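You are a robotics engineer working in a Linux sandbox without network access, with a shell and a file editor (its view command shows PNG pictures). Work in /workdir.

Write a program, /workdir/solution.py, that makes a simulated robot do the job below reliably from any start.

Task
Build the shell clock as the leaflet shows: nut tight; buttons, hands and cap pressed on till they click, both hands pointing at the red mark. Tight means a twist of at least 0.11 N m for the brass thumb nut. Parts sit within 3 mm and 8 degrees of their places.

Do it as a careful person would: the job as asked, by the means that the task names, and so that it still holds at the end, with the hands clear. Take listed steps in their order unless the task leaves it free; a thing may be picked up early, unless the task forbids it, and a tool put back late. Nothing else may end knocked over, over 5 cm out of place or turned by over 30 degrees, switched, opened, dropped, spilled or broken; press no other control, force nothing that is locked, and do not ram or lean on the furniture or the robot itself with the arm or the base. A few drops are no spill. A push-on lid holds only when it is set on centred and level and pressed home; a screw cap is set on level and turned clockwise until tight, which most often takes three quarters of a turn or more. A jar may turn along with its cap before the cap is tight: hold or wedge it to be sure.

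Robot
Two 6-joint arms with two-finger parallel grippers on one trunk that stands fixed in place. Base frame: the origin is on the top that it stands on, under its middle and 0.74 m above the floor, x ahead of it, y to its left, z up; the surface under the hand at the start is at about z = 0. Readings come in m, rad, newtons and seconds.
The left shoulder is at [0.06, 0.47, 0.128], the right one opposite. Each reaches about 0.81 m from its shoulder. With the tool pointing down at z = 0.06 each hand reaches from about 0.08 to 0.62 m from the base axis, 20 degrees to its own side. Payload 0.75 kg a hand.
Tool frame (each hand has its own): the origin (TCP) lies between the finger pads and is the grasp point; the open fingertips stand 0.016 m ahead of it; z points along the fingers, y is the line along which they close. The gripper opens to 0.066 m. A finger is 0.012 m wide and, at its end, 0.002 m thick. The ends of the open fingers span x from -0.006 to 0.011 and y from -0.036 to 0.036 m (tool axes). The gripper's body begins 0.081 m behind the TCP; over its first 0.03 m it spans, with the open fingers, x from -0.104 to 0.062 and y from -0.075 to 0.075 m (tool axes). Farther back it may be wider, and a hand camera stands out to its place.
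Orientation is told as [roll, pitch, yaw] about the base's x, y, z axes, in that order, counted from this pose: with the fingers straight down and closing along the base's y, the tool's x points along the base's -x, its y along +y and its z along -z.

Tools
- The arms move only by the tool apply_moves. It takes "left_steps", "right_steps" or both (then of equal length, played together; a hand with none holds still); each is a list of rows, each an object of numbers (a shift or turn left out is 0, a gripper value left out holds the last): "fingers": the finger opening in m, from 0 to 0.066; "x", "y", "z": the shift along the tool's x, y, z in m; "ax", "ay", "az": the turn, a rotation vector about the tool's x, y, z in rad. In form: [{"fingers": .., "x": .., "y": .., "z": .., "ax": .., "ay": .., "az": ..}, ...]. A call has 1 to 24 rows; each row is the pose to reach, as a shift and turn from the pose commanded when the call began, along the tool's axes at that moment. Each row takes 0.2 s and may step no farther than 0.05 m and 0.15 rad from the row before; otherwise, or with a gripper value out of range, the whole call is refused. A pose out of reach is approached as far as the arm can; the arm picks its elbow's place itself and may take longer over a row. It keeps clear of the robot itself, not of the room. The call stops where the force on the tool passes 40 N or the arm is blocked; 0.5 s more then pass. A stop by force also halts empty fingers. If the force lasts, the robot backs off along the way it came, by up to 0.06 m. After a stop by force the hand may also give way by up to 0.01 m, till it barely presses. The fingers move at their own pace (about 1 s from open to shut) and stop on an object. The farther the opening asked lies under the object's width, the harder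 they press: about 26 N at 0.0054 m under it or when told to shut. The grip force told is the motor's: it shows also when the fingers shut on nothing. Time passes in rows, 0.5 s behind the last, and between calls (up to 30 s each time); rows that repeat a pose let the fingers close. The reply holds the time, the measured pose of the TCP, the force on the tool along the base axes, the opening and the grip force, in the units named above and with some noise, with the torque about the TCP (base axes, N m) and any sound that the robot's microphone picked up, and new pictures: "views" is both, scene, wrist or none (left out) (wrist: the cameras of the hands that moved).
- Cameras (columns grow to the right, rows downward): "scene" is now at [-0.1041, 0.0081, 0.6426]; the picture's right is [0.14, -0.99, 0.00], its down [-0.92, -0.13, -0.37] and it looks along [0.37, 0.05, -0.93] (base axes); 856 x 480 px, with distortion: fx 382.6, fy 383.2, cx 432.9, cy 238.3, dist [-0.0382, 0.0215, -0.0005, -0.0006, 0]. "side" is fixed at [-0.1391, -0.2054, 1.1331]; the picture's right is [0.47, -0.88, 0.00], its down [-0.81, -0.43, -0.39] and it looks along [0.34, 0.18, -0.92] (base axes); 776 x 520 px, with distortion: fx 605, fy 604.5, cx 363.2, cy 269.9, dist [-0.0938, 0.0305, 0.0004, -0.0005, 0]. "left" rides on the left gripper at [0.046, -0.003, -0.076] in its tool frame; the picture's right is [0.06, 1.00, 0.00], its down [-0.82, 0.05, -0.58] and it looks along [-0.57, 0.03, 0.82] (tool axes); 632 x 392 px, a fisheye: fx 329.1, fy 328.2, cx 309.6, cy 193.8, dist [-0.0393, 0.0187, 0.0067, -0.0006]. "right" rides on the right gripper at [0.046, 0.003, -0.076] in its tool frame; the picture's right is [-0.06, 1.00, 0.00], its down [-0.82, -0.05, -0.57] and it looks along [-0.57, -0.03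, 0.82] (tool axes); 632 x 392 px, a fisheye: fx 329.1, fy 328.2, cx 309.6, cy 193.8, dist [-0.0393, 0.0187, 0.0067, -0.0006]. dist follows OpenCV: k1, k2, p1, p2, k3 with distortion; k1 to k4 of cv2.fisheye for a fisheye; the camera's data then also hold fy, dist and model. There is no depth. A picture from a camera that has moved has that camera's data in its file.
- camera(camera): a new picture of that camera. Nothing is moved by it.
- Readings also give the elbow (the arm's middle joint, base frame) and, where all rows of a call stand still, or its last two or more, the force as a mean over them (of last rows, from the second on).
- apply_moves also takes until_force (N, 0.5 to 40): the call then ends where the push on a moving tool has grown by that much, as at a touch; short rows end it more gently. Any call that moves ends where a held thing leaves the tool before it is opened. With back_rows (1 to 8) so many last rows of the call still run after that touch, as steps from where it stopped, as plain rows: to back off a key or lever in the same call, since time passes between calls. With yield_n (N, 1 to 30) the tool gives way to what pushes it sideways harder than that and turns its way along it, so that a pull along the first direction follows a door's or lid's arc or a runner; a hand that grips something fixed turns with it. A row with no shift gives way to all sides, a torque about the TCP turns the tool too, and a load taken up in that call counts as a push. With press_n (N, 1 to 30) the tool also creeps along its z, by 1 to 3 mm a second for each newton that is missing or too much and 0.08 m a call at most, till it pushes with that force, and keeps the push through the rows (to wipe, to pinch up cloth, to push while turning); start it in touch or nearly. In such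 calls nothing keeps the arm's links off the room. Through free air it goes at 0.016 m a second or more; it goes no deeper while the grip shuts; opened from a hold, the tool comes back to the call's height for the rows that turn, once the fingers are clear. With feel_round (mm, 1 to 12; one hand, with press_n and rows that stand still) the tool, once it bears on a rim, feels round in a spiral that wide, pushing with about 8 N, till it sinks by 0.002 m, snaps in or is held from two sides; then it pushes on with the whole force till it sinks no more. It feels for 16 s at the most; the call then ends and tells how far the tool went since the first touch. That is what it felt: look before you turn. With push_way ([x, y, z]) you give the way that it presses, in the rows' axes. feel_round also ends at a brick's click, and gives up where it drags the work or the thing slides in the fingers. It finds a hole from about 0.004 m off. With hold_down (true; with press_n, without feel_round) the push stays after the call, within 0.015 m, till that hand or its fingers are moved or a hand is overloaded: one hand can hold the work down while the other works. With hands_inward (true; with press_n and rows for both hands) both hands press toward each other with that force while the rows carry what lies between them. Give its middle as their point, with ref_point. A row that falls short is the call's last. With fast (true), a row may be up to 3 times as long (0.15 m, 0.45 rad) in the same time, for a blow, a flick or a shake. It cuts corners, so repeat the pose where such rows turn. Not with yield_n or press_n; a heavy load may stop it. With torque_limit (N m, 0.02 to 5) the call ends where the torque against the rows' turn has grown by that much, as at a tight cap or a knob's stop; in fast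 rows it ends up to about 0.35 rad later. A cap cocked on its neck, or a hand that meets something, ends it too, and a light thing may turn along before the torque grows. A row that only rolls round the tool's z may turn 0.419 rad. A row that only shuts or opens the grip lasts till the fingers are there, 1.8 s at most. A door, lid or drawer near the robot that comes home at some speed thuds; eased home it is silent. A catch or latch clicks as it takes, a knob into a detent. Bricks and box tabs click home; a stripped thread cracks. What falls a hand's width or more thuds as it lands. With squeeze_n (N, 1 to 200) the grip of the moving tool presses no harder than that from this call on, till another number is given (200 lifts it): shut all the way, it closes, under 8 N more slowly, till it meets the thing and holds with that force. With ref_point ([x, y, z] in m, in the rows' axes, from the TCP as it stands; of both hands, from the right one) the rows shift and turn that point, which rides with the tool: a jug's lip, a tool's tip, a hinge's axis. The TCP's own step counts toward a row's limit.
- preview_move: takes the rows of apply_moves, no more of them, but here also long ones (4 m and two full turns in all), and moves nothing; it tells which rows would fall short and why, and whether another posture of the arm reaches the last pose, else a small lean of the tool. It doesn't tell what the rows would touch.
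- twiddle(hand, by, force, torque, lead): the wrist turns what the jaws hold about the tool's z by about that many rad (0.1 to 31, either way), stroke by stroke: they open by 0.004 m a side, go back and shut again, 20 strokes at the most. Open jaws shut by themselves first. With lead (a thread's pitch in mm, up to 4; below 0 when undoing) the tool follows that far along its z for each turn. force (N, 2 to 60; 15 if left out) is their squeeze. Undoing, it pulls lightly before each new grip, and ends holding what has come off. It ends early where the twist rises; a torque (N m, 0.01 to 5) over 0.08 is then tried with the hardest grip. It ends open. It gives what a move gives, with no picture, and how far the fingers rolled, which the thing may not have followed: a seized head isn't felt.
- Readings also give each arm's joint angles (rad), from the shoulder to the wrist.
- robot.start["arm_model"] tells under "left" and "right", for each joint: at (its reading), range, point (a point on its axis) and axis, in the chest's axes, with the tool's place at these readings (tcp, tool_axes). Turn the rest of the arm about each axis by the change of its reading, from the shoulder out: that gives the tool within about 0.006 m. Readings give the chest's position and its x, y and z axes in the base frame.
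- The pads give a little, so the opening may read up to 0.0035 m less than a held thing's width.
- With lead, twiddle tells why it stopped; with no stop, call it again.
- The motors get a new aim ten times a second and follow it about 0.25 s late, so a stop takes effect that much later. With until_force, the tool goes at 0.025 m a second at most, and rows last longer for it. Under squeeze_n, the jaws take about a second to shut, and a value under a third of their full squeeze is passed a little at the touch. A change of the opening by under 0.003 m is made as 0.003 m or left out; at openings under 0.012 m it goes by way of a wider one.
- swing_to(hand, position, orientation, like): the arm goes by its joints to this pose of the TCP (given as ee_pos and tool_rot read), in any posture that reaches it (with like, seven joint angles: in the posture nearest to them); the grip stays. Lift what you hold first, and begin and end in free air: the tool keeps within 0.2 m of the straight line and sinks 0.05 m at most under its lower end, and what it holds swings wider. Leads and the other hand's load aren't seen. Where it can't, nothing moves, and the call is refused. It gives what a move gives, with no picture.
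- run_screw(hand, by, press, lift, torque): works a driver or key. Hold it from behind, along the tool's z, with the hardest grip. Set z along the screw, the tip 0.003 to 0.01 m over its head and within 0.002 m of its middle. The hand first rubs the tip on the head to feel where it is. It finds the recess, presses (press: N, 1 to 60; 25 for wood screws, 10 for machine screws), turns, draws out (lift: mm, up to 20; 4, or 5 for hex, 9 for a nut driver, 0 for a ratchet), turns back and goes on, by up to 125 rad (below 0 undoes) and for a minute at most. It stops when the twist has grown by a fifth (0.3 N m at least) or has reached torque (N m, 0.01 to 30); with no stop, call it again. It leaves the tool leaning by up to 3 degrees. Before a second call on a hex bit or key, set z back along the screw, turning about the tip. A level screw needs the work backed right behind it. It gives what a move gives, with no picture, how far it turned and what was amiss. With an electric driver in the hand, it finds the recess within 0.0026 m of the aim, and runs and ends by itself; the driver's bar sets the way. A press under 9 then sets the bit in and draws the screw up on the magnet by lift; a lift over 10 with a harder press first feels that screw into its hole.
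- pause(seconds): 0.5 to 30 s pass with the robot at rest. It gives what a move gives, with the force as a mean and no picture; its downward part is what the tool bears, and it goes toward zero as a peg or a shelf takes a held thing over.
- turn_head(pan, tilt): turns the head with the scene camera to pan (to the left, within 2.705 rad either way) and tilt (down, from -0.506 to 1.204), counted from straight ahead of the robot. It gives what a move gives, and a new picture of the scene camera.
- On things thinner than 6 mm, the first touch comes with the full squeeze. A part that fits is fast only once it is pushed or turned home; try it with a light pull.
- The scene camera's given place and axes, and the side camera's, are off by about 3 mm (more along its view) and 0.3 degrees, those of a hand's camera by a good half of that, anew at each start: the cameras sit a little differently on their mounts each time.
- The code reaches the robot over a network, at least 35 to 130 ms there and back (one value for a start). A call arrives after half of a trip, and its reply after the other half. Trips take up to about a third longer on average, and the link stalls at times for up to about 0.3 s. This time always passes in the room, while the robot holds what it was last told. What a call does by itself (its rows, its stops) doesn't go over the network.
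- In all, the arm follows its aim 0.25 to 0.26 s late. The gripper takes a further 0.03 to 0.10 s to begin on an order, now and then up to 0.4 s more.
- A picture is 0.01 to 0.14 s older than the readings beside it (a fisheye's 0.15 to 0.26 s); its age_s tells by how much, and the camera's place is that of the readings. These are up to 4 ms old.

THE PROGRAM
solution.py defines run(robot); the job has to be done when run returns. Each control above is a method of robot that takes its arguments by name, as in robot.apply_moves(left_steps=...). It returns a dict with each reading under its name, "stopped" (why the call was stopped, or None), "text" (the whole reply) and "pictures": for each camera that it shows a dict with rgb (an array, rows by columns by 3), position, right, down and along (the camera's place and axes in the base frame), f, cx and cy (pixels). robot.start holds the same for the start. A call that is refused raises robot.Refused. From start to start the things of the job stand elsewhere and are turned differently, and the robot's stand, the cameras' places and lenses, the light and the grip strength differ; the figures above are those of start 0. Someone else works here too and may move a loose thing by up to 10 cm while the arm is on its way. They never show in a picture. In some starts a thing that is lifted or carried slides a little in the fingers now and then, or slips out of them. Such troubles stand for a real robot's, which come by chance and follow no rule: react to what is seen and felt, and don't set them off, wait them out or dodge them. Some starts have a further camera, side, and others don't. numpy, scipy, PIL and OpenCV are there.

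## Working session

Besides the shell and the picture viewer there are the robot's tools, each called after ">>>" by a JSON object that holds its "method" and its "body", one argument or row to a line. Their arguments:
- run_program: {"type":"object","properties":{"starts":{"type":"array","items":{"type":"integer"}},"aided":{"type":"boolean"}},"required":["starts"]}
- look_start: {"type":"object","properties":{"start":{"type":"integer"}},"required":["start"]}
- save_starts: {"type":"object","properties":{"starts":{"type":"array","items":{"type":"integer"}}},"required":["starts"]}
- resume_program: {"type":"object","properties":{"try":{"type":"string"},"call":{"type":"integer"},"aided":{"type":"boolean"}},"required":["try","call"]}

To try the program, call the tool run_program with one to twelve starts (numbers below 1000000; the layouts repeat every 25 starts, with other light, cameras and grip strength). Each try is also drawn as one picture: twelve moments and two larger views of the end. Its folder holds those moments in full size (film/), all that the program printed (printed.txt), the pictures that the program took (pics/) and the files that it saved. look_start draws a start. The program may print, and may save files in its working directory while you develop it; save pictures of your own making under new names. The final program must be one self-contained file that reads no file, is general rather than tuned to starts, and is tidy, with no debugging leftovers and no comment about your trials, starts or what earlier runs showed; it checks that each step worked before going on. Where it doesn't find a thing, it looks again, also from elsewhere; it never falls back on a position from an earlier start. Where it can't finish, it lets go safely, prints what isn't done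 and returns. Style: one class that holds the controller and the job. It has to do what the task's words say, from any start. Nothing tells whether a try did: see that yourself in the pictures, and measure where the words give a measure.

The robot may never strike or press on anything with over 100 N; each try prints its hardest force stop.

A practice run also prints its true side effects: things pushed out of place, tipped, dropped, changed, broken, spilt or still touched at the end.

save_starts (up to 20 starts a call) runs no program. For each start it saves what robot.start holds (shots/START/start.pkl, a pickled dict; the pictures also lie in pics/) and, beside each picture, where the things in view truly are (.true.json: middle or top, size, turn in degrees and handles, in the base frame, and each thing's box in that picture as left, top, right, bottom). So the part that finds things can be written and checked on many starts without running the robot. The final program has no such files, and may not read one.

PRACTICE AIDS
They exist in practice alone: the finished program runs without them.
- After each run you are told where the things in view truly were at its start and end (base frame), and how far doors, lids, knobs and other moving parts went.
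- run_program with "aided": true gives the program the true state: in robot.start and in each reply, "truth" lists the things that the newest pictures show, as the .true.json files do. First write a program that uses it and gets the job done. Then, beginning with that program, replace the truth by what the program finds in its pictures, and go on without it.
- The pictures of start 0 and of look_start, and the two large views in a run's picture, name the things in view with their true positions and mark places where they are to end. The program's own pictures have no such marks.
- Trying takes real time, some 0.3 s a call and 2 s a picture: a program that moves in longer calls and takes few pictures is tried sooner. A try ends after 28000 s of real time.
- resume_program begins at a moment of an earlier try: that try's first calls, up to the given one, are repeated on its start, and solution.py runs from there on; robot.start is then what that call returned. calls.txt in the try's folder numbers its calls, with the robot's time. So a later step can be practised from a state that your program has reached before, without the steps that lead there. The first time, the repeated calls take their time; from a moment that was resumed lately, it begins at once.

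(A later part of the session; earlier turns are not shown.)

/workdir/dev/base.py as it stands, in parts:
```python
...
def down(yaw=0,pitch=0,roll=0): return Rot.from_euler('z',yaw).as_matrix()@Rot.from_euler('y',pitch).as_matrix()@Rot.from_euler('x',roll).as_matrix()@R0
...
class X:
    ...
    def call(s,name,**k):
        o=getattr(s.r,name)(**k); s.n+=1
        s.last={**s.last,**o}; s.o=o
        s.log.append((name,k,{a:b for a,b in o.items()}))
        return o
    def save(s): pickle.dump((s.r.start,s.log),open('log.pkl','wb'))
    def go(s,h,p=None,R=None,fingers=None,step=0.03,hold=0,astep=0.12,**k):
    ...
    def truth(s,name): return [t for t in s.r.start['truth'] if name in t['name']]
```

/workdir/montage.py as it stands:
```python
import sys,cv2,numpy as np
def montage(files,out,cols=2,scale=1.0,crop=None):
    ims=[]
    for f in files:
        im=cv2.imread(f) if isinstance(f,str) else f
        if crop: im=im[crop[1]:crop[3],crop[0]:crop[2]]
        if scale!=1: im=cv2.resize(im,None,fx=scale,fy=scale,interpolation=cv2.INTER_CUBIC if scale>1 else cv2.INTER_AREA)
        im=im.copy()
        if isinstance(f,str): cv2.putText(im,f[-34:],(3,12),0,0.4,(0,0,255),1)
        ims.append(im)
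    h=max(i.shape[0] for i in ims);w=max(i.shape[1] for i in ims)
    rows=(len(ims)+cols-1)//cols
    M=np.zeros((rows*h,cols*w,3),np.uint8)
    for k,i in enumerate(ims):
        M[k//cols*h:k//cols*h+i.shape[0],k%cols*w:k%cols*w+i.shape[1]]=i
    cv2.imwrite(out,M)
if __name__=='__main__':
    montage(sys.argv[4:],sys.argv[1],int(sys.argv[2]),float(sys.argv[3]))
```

View /workdir/view/a.png

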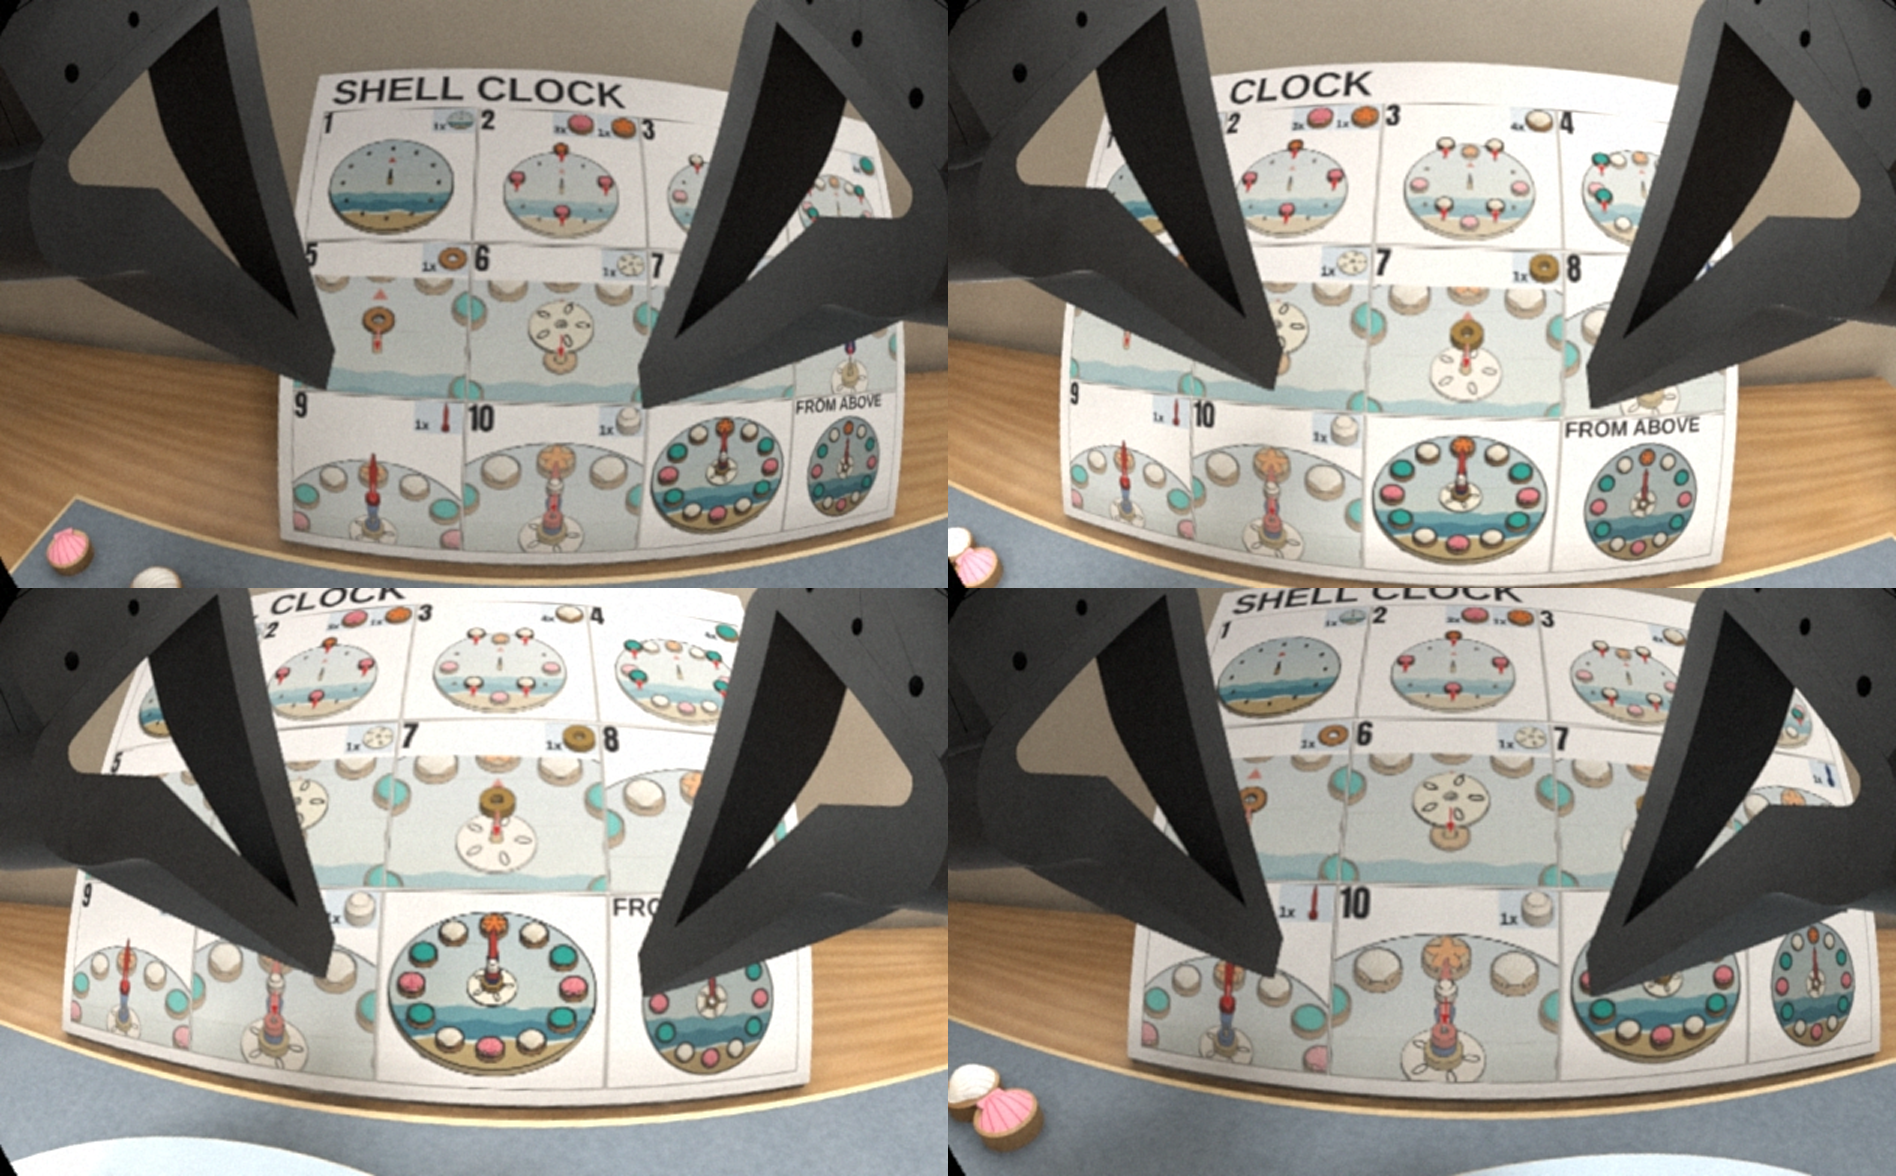

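View /workdir/view/b.png

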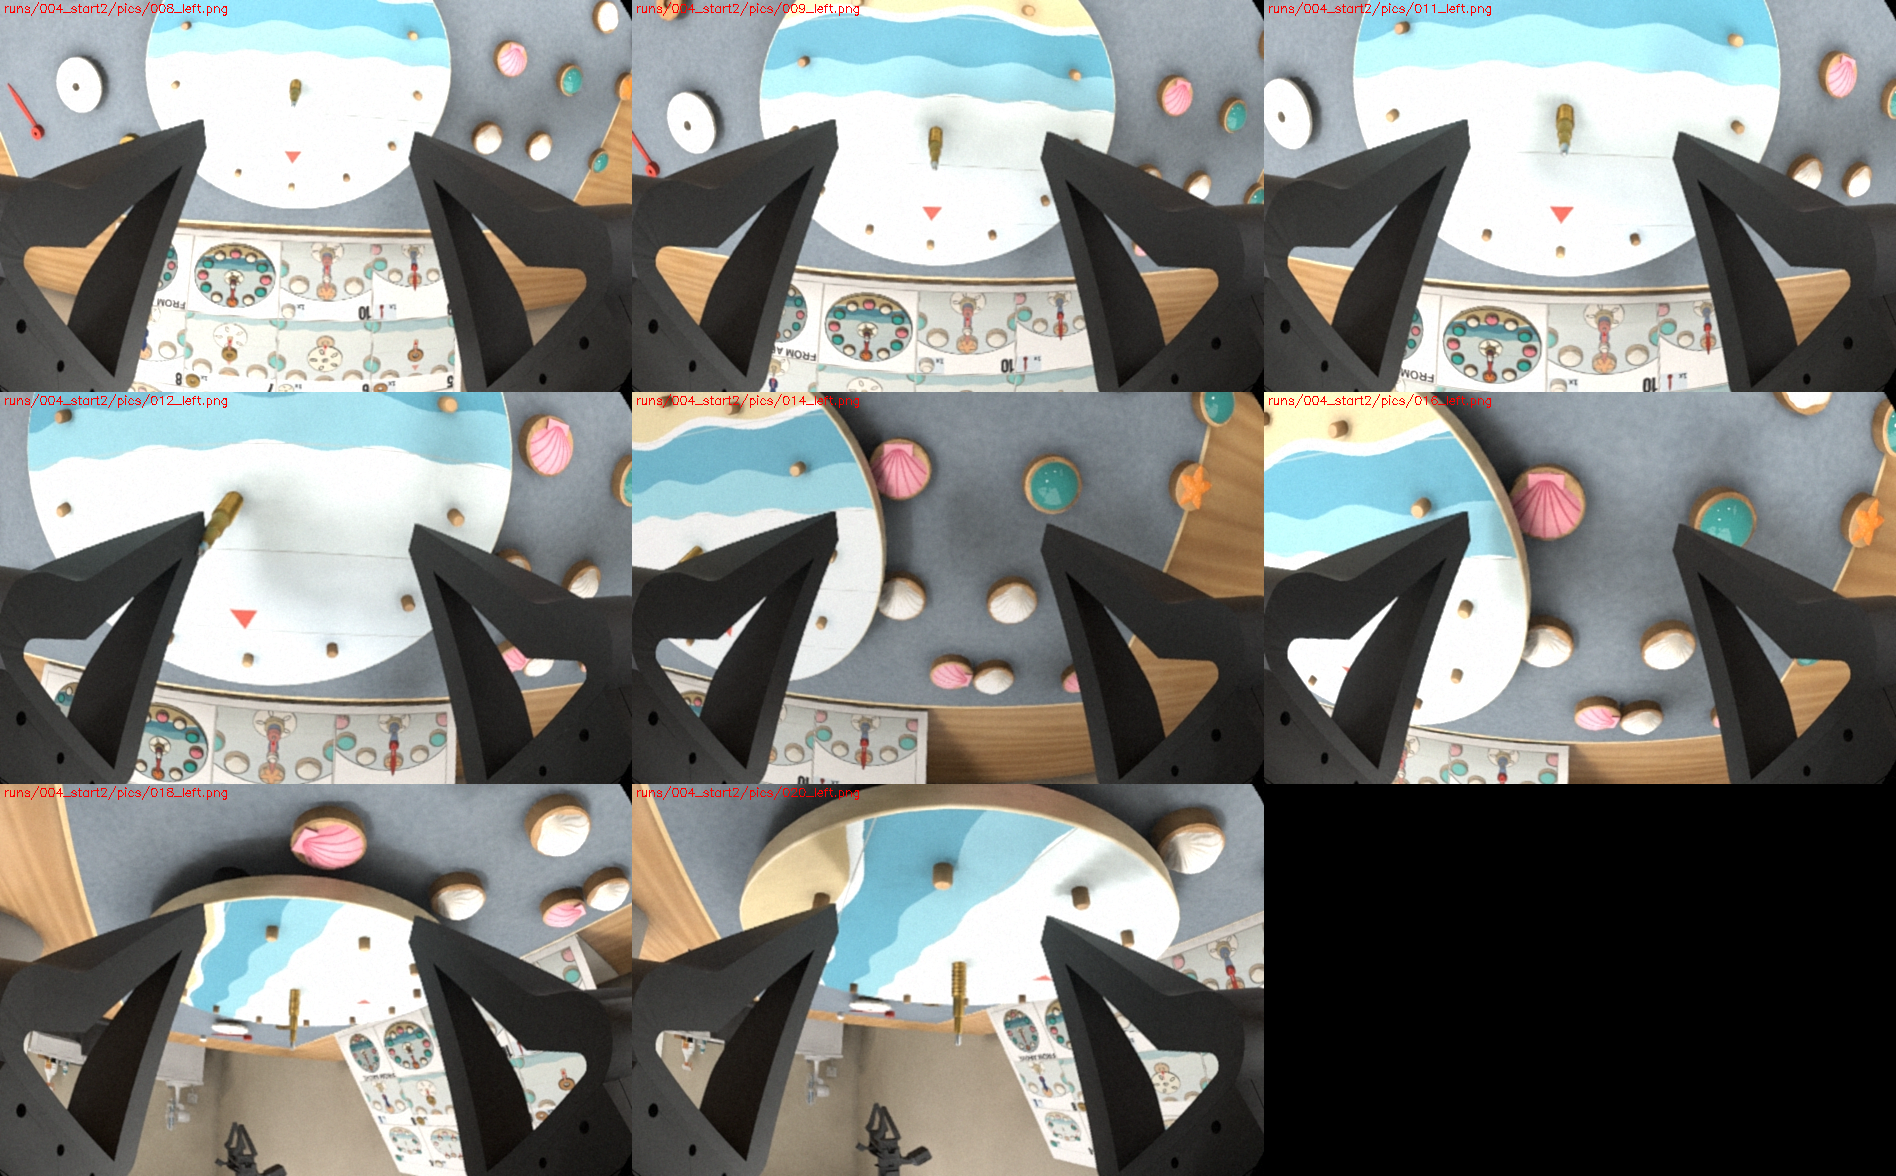

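View /workdir/view/c.png

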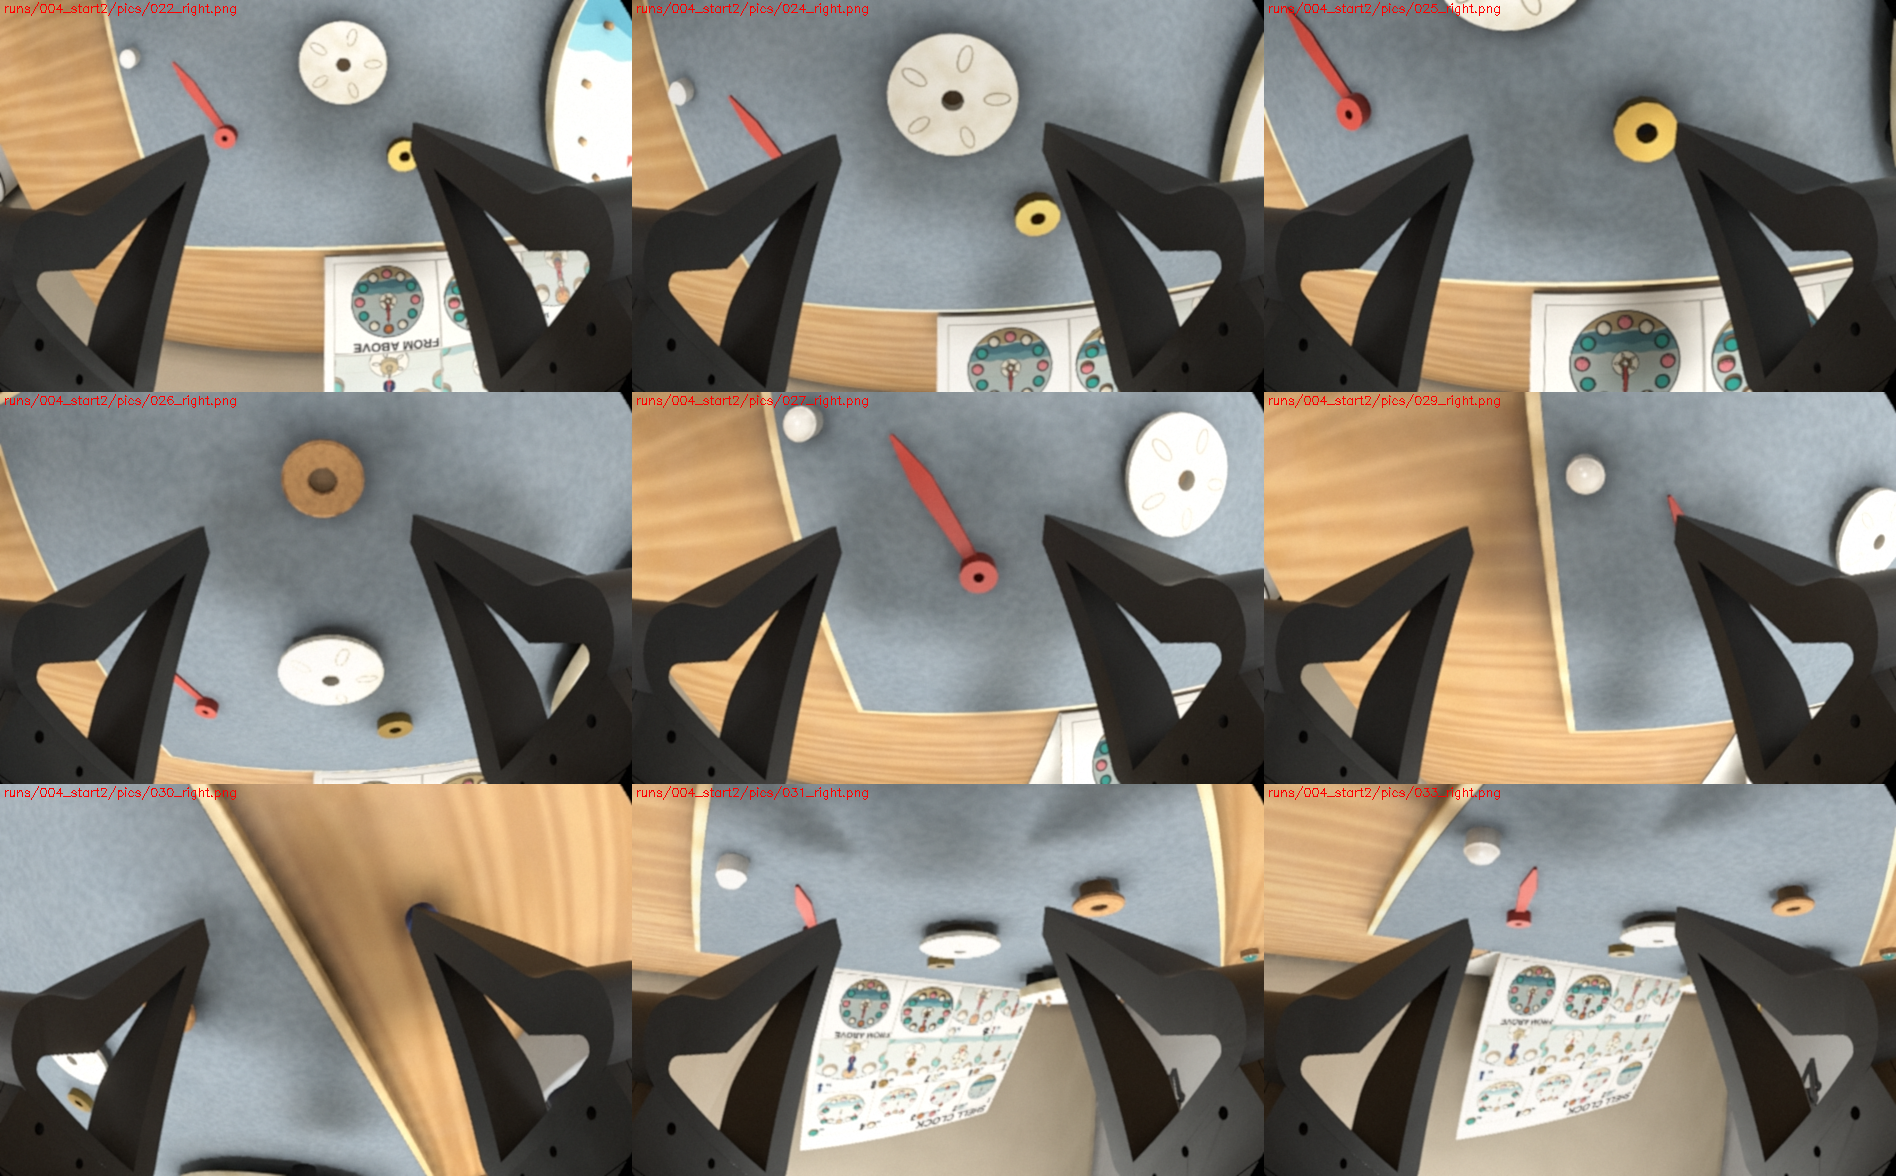

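```bash
cd /workdir; python3 - <<'E'
import cv2,glob
from montage import montage
P='runs/004_start2/pics/'
def c(f,x,y,r=50,flip=True):
    im=cv2.imread(P+f+'.png'); im=cv2.copyMakeBorder(im,100,100,100,100,0)
    a=im[y+100-r:y+100+r,x+100-r:x+100+r]
    if flip:a=a[::-1,::-1]
    return cv2.resize(a,(400,400),interpolation=cv2.INTER_CUBIC)
montage([c('020_left',327,218),c('020_left',310,92,25),c('018_left',330,60),c('018_left',558,45),c('020_left',555,60),c('012_left',222,130,40),
c('033_right',218,60,30),c('033_right',262,115,40),c('031_right',467,115,40),c('031_right',328,160),c('014_left',421,92,40),c('014_left',560,95,35),
c('006_left',305,62,70),c('025_right',382,130,45),c('027_right',345,180,35),c('029_right',320,82,30)],'view/a.png',4,1)
E
```

```text
(no output)
```

View /workdir/view/a.png

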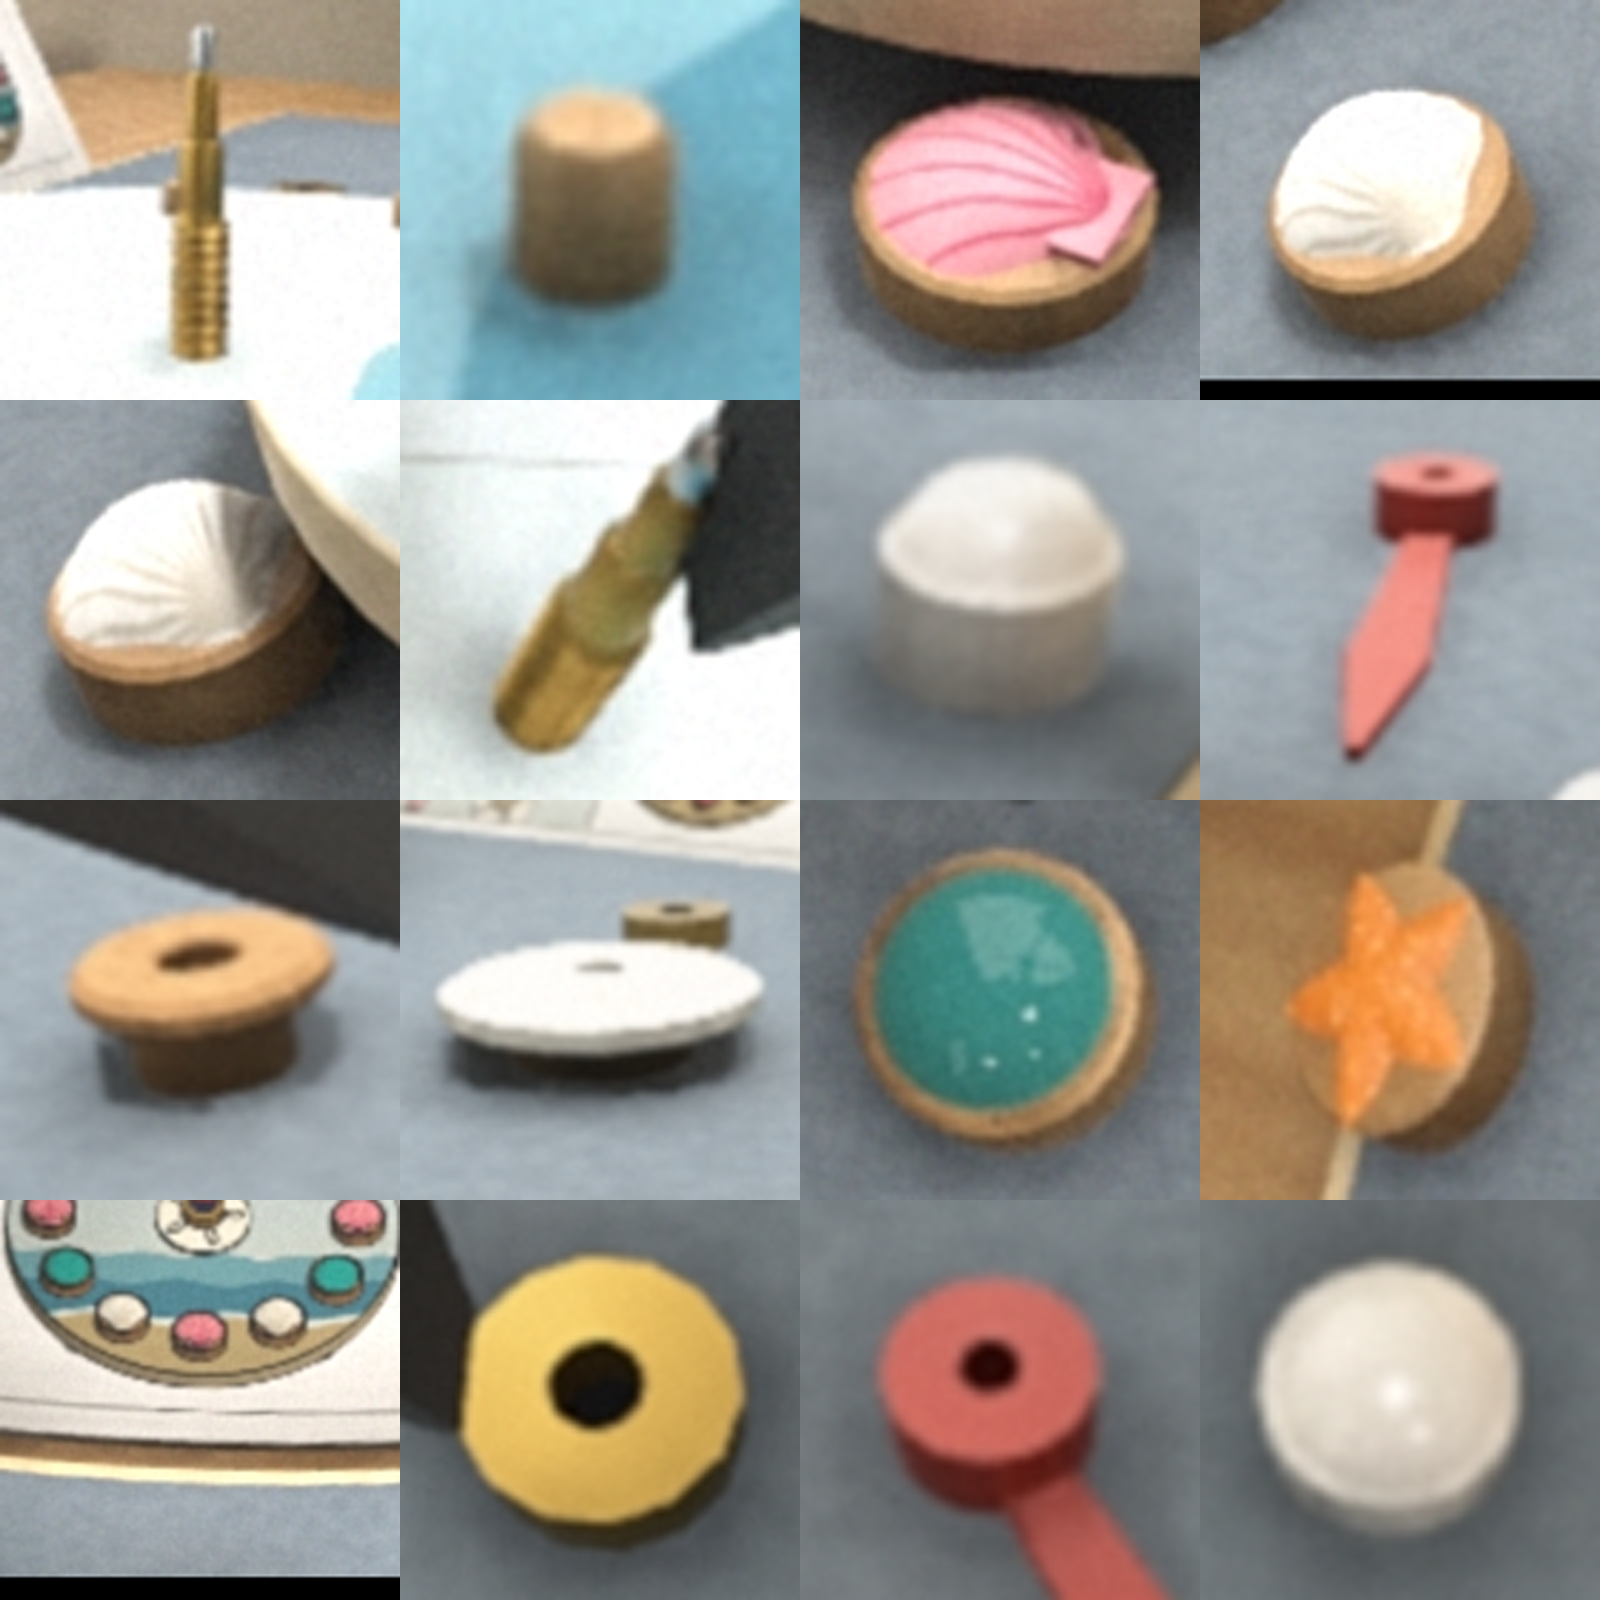

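```bash
cd /workdir; cat > dev/e2.py <<'E'
def run(robot):
    x=X(robot); rng=np.random.default_rng(0)
    c=np.array(x.truth('face')[0]['centre'])
    for h,sg in (('left',1),('right',-1)):
        o='right' if h=='left' else 'left'
        x.go(o,[0.25,-sg*0.42,0.22],down(0))
        for (dx,dy,z,yaw,pit) in [(-0.02,0,0.24,0,0),(-0.02,0,0.16,0,0),(-0.09,0,0.12,0,0),(0,0.09*sg,0.12,-1.0*sg,0),(0,-0.09*sg,0.12,0,0),(0.09,0,0.12,0,0),(0,0,0.13,-1.2*sg,0),(0,0,0.13,0.8*sg,0),
            (-0.08,0.18*sg,0.13,-1.2*sg,0),(0.08,0.15*sg,0.13,-1.57*sg,0),(-0.17,0.05*sg,0.13,-0.3*sg,0),(-0.05,0.05*sg,0.13,-0.6*sg,-0.4)]:
            x.go(h,[c[0]+dx,c[1]+dy,z],down(yaw,pit),views='wrist',step=0.045,astep=0.14)
        p=np.array([c[0]-0.03,c[1],0.13])
        x.go(h,p,down(0))
        # small steps
        for ax in range(3):
            for d in [2,2,2,2,2,-2,-2,-2,-2,-2,-2,-2,-2,2,2,2]:
                p=p.copy(); p[ax]+=d/1000*(1.5 if ax==2 else 1)
                x.go(h,p)
            x.call('camera',camera=h)
    x.save()
E
cat dev/base.py dev/e2.py > solution.py
```

```text
(no output)
```

>>> {"method": "run_program", "body": {
  "starts": [2,4],
  "aided": true
}}

```text
start 2: the program ran to its end; ended at 141 s after 130 calls; force stops 0; side effects: none; picture: runs/005_start2/film.png
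truly, at the start (base frame, m): clock face middle [0.296, 0.044, 0.049], turned -90.0 degrees; cork washer middle [0.196, -0.156, 0.022], turned 90.0 degrees; drilled sand dollar middle [0.296, -0.156, 0.024], turned 90.0 degrees; starfish button middle [0.242, 0.401, 0.019], turned -126.0 degrees; scallop button middle [0.414, 0.37, 0.02], turned 141.0 degrees; scallop button middle [0.256, 0.224, 0.02], turned -90.0 degrees; scallop button middle [0.406, 0.261, 0.02], turned 172.0 degrees; cockle button middle [0.336, 0.224, 0.021], turned -90.0 degrees; cockle button middle [0.183, 0.33, 0.021], turned 163.0 degrees; cockle button middle [0.336, 0.294, 0.021], turned -90.0 degrees; cockle button middle [0.411, 0.294, 0.021], turned -90.0 degrees; sea glass button middle [0.082, 0.226, 0.009], turned -148.0 degrees; sea glass button middle [0.341, 0.41, 0.021], turned 45.0 degrees; sea glass button middle [0.258, 0.304, 0.021], turned 50.0 degrees; sea glass button middle [0.184, 0.404, 0.021], turned 92.0 degrees; brass thumb nut middle [0.365, -0.113, 0.016], turned -58.0 degrees
truly, at the end (base frame, m): clock face middle [0.296, 0.044, 0.049], turned -90.0 degrees; cork washer middle [0.196, -0.156, 0.022], turned 90.0 degrees; drilled sand dollar middle [0.296, -0.156, 0.024], turned 90.0 degrees; starfish button middle [0.242, 0.401, 0.019], turned -126.0 degrees; scallop button middle [0.414, 0.37, 0.02], turned 141.0 degrees; scallop button middle [0.256, 0.224, 0.02], turned -90.0 degrees; scallop button middle [0.406, 0.261, 0.02], turned 172.0 degrees; cockle button middle [0.336, 0.224, 0.021], turned -90.0 degrees; cockle button middle [0.183, 0.33, 0.021], turned 163.0 degrees; cockle button middle [0.336, 0.294, 0.021], turned -90.0 degrees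; cockle button middle [0.411, 0.294, 0.021], turned -90.0 degrees; sea glass button middle [0.082, 0.226, 0.009], turned -148.0 degrees; sea glass button middle [0.341, 0.41, 0.021], turned 45.0 degrees; sea glass button middle [0.258, 0.304, 0.021], turned 50.0 degrees; sea glass button middle [0.184, 0.404, 0.021], turned 92.0 degrees; brass thumb nut middle [0.365, -0.113, 0.016], turned -58.0 degrees
 p [ 0.284  -0.0411  0.1183] err [ 18.  -85.1 -14.7] rerr [-1.7 -0.2 11.8] F [-2.0, -3.7, -2.7] T [0.01, -0.07, 0.05] op 0.0661 0.1 stop None
115 right t 129.5 p [ 0.2842 -0.0412  0.1204] err [ 18.2 -85.2 -15.6] rerr [-1.8 -0.1 11.8] F [-1.5, -4.8, -2.2] T [0.03, 0.0, 0.06] op 0.0661 0.0 stop None
116 right t 130.4 p [ 0.2839 -0.0412  0.1228] err [ 17.9 -85.2 -16.2] rerr [-1.9  0.  11.8] F [-0.4, -3.8, -2.7] T [0.02, -0.05, 0.03] op 0.0661 0.0 stop None
117 right t 131.2 p [ 0.284  -0.0412  0.1247] err [ 18.  -85.2 -17.3] rerr [-1.9  0.  11.8] F [-0.7, -3.0, -3.6] T [0.04, -0.02, 0.0] op 0.0661 0.0 stop None
118 right t 132.0 p [ 0.2842 -0.0403  0.1288] err [ 18.2 -84.3 -16.2] rerr [-1.9  0.  11.8] F [-1.6, -2.9, -3.2] T [0.03, -0.02, 0.03] op 0.0661 0.1 stop None
119 right t 132.8 p [ 0.2848 -0.0394  0.1288] err [ 18.8 -83.4 -13.2] rerr [-1.6 -0.3 11.8] F [1.0, -0.9, -0.9] T [-0.09, 0.0, 0.04] op 0.0661 0.1 stop None
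120 right t 133.7 p [ 0.2855 -0.0377  0.1291] err [ 19.5 -81.7  -9.9] rerr [-1.2 -0.5 11.8] F [1.6, 3.0, 1.5] T [-0.05, 0.0, 0.02] op 0.0661 0.1 stop None
121 right t 134.5 p [ 0.285  -0.0381  0.1258] err [ 19.  -82.1 -10.2] rerr [-1.2 -0.5 11.8] F [2.2, 5.1, 1.4] T [-0.03, -0.01, 0.01] op 0.0661 0.0 stop None
122 right t 135.3 p [ 0.2852 -0.0377  0.1234] err [ 19.2 -81.7  -9.6] rerr [-1.  -0.6 11.8] F [2.2, 4.2, 2.3] T [-0.05, 0.01, 0.07] op 0.0661 0.0 stop None
123 right t 136.2 p [ 0.2854 -0.0375  0.1222] err [ 19.4 -81.5  -7.8] rerr [-0.8 -0.7 11.8] F [2.7, 3.2, 1.9] T [-0.06, 0.02, 0.03] op 0.0661 0.0 stop None
124 right t 137.0 p [ 0.2858 -0.0373  0.1205] err [ 19.8 -81.3  -6.5] rerr [-0.7 -0.8 11.8] F [1.5, 2.5, 1.8] T [-0.04, 0.02, 0.03] op 0.0661 0.0 stop None
125 right t 137.8 p [ 0.2854 -0.0374  0.1179] err [ 19.4 -81.4  -6.1] rerr [-0.7 -0.8 11.8] F [1.1, 1.9, 1.4] T [-0.04, 0.01, 0.04] op 0.0661 0.1 stop None
126 right t 138.6 p [ 0.2852 -0.0376  0.1151] err [ 19.2 -81.6  -5.9] rerr [-0.6 -0.8 11.9] F [2.1, 1.7, 2.1] T [-0.04, -0.01, 0.03] op 0.0661 0.0 stop None
127 right t 139.5 p [ 0.2845 -0.0384  0.1147] err [ 18.5 -82.4  -9.3] rerr [-0.8 -0.7 11.9] F [0.5, -0.4, 0.3] T [0.04, -0.02, 0.06] op 0.0661 0.1 stop None
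128 right t 140.3 p [ 0.2835 -0.0405  0.1147] err [ 17.5 -84.5 -12.3] rerr [-1.5 -0.3 11.8] F [-1.8, -4.2, -1.5] T [0.06, -0.02, 0.06] op 0.0661 0.0 stop None
129 right t 141.1 p [ 0.2836 -0.0406  0.1166] err [ 17.6 -84.6 -13.4] rerr [-1.5 -0.3 11.8] F [-2.9, -5.1, -1.7] T [0.06, -0.03, 0.06] op 0.0661 0.0 stop None

start 4: the program ran to its end; ended at 144 s after 130 calls; force stops 0; side effects: none; picture: runs/005_start4/film.png
truly, at the start (base frame, m): clock face middle [0.346, -0.056, 0.049], turned -90.0 degrees; cork washer middle [0.246, -0.256, 0.022], turned 90.0 degrees; drilled sand dollar middle [0.346, -0.256, 0.024], turned 90.0 degrees; starfish button middle [0.294, 0.253, 0.019], turned 3.0 degrees; scallop button middle [0.457, 0.311, 0.02], turned 127.0 degrees; scallop button middle [0.306, 0.124, 0.02], turned -90.0 degrees; scallop button middle [0.455, 0.157, 0.02], turned 156.0 degrees; cockle button middle [0.386, 0.124, 0.021], turned -90.0 degrees; cockle button middle [0.19, 0.194, 0.021], turned 111.0 degrees; cockle button middle [0.386, 0.194, 0.021], turned -90.0 degrees; cockle button middle [0.461, 0.194, 0.021], turned -90.0 degrees; sea glass button middle [0.131, 0.126, 0.009], turned -136.0 degrees; sea glass button middle [0.373, 0.302, 0.021], turned 48.0 degrees; sea glass button middle [0.306, 0.194, 0.021], turned -90.0 degrees; sea glass button middle [0.238, 0.252, 0.021], turned -71.0 degrees; brass thumb nut middle [0.446, -0.256, 0.016], turned -90.0 degrees
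truly, at the end (base frame, m): clock face middle [0.346, -0.056, 0.049], turned -90.0 degrees; cork washer middle [0.246, -0.256, 0.022], turned 90.0 degrees; drilled sand dollar middle [0.346, -0.256, 0.024], turned 90.0 degrees; starfish button middle [0.294, 0.253, 0.019], turned 3.0 degrees; scallop button middle [0.457, 0.311, 0.02], turned 127.0 degrees; scallop button middle [0.306, 0.124, 0.02], turned -90.0 degrees; scallop button middle [0.455, 0.157, 0.02], turned 156.0 degrees; cockle button middle [0.386, 0.124, 0.021], turned -90.0 degrees; cockle button middle [0.19, 0.194, 0.021], turned 111.0 degrees; cockle button middle [0.386, 0.194, 0.021], turned -90.0 degrees; cockle button middle [0.461, 0.194, 0.021], turned -90.0 degrees; sea glass button middle [0.131, 0.126, 0.009], turned -136.0 degrees; sea glass button middle [0.373, 0.302, 0.021], turned 48.0 degrees; sea glass button middle [0.306, 0.194, 0.021], turned -90.0 degrees; sea glass button middle [0.238, 0.252, 0.021], turned -71.0 degrees; brass thumb nut middle [0.446, -0.256, 0.016], turned -90.0 degrees
top None
114 right t 131.3 p [ 0.3182 -0.0681  0.1272] err [  2.2 -12.1  -5.8] rerr [-0.5  0.5  2.3] F [-1.9, -3.5, -3.0] T [0.05, -0.01, 0.04] op 0.0661 0.1 stop None
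115 right t 132.1 p [ 0.3185 -0.0677  0.1303] err [  2.5 -11.7  -5.7] rerr [-0.5  0.5  2.3] F [-2.3, -3.4, -2.1] T [0.04, -0.05, 0.02] op 0.0661 0.1 stop None
116 right t 133.0 p [ 0.3185 -0.0672  0.1327] err [  2.5 -11.2  -6.3] rerr [-0.5  0.5  2.3] F [-2.0, -2.6, -2.5] T [0.04, -0.03, 0.02] op 0.0661 0.1 stop None
117 right t 133.8 p [ 0.3187 -0.0672  0.1363] err [  2.7 -11.2  -5.7] rerr [-0.6  0.5  2.3] F [-1.6, -2.9, -2.3] T [0.03, -0.08, 0.02] op 0.0661 0.1 stop None
118 right t 134.6 p [ 0.3188 -0.0673  0.138 ] err [  2.8 -11.3  -7. ] rerr [-0.6  0.6  2.3] F [-2.4, -2.5, -2.3] T [0.07, -0.05, 0.03] op 0.0661 0.0 stop None
119 right t 135.5 p [ 0.3194 -0.0662  0.1394] err [  3.4 -10.2  -2.6] rerr [-0.4  0.4  2.3] F [0.5, 0.8, -1.2] T [-0.07, 0.02, 0.02] op 0.0661 0.1 stop None
120 right t 136.3 p [ 0.3204 -0.0646  0.1392] err [ 4.4 -8.6  0.2] rerr [0.1 0.  2.3] F [1.9, 3.1, 1.9] T [-0.05, 0.02, 0.03] op 0.0661 0.1 stop None
121 right t 137.1 p [ 0.3208 -0.0639  0.1384] err [ 4.8 -7.9  2.4] rerr [ 0.3 -0.1  2.3] F [1.3, 2.5, 2.4] T [-0.07, 0.06, 0.04] op 0.0661 0.0 stop None
122 right t 138.0 p [ 0.3206 -0.0639  0.1359] err [ 4.6 -7.9  2.9] rerr [ 0.4 -0.1  2.3] F [1.6, 2.8, 2.4] T [-0.06, 0.02, -0.02] op 0.0661 0.1 stop None
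123 right t 138.8 p [ 0.3204 -0.0643  0.1334] err [ 4.4 -8.3  3.4] rerr [ 0.4 -0.1  2.3] F [1.4, 2.7, 2.1] T [-0.07, 0.05, 0.03] op 0.0661 0.1 stop None
124 right t 139.7 p [ 0.3205 -0.0642  0.1304] err [ 4.5 -8.2  3.4] rerr [ 0.4 -0.2  2.3] F [1.6, 2.4, 1.7] T [-0.03, 0.05, 0.07] op 0.0661 0.0 stop None
125 right t 140.5 p [ 0.3204 -0.0646  0.1278] err [ 4.4 -8.6  3.8] rerr [ 0.5 -0.2  2.3] F [1.5, 1.5, 2.2] T [-0.08, 0.05, 0.04] op 0.0661 0.0 stop None
126 right t 141.3 p [ 0.32   -0.0648  0.1255] err [ 4.  -8.8  4.5] rerr [ 0.4 -0.2  2.3] F [1.3, 2.0, 2.3] T [-0.1, 0.02, 0.05] op 0.0661 0.0 stop None
127 right t 142.2 p [ 0.3195 -0.0655  0.1254] err [ 3.5 -9.5  1.4] rerr [0.2 0.  2.3] F [-1.5, -2.8, -0.4] T [0.05, -0.06, 0.06] op 0.0661 0.0 stop None
128 right t 143.0 p [ 0.3186 -0.0668  0.1253] err [  2.6 -10.8  -1.7] rerr [-0.1  0.2  2.3] F [-2.1, -4.1, -1.8] T [0.08, -0.03, 0.08] op 0.0661 0.1 stop None
129 right t 143.8 p [ 0.3185 -0.0669  0.1267] err [  2.5 -10.9  -3.3] rerr [-0.2  0.3  2.3] F [-2.6, -4.5, -1.7] T [0.05, -0.04, 0.07] op 0.0661 0.0 stop None
```

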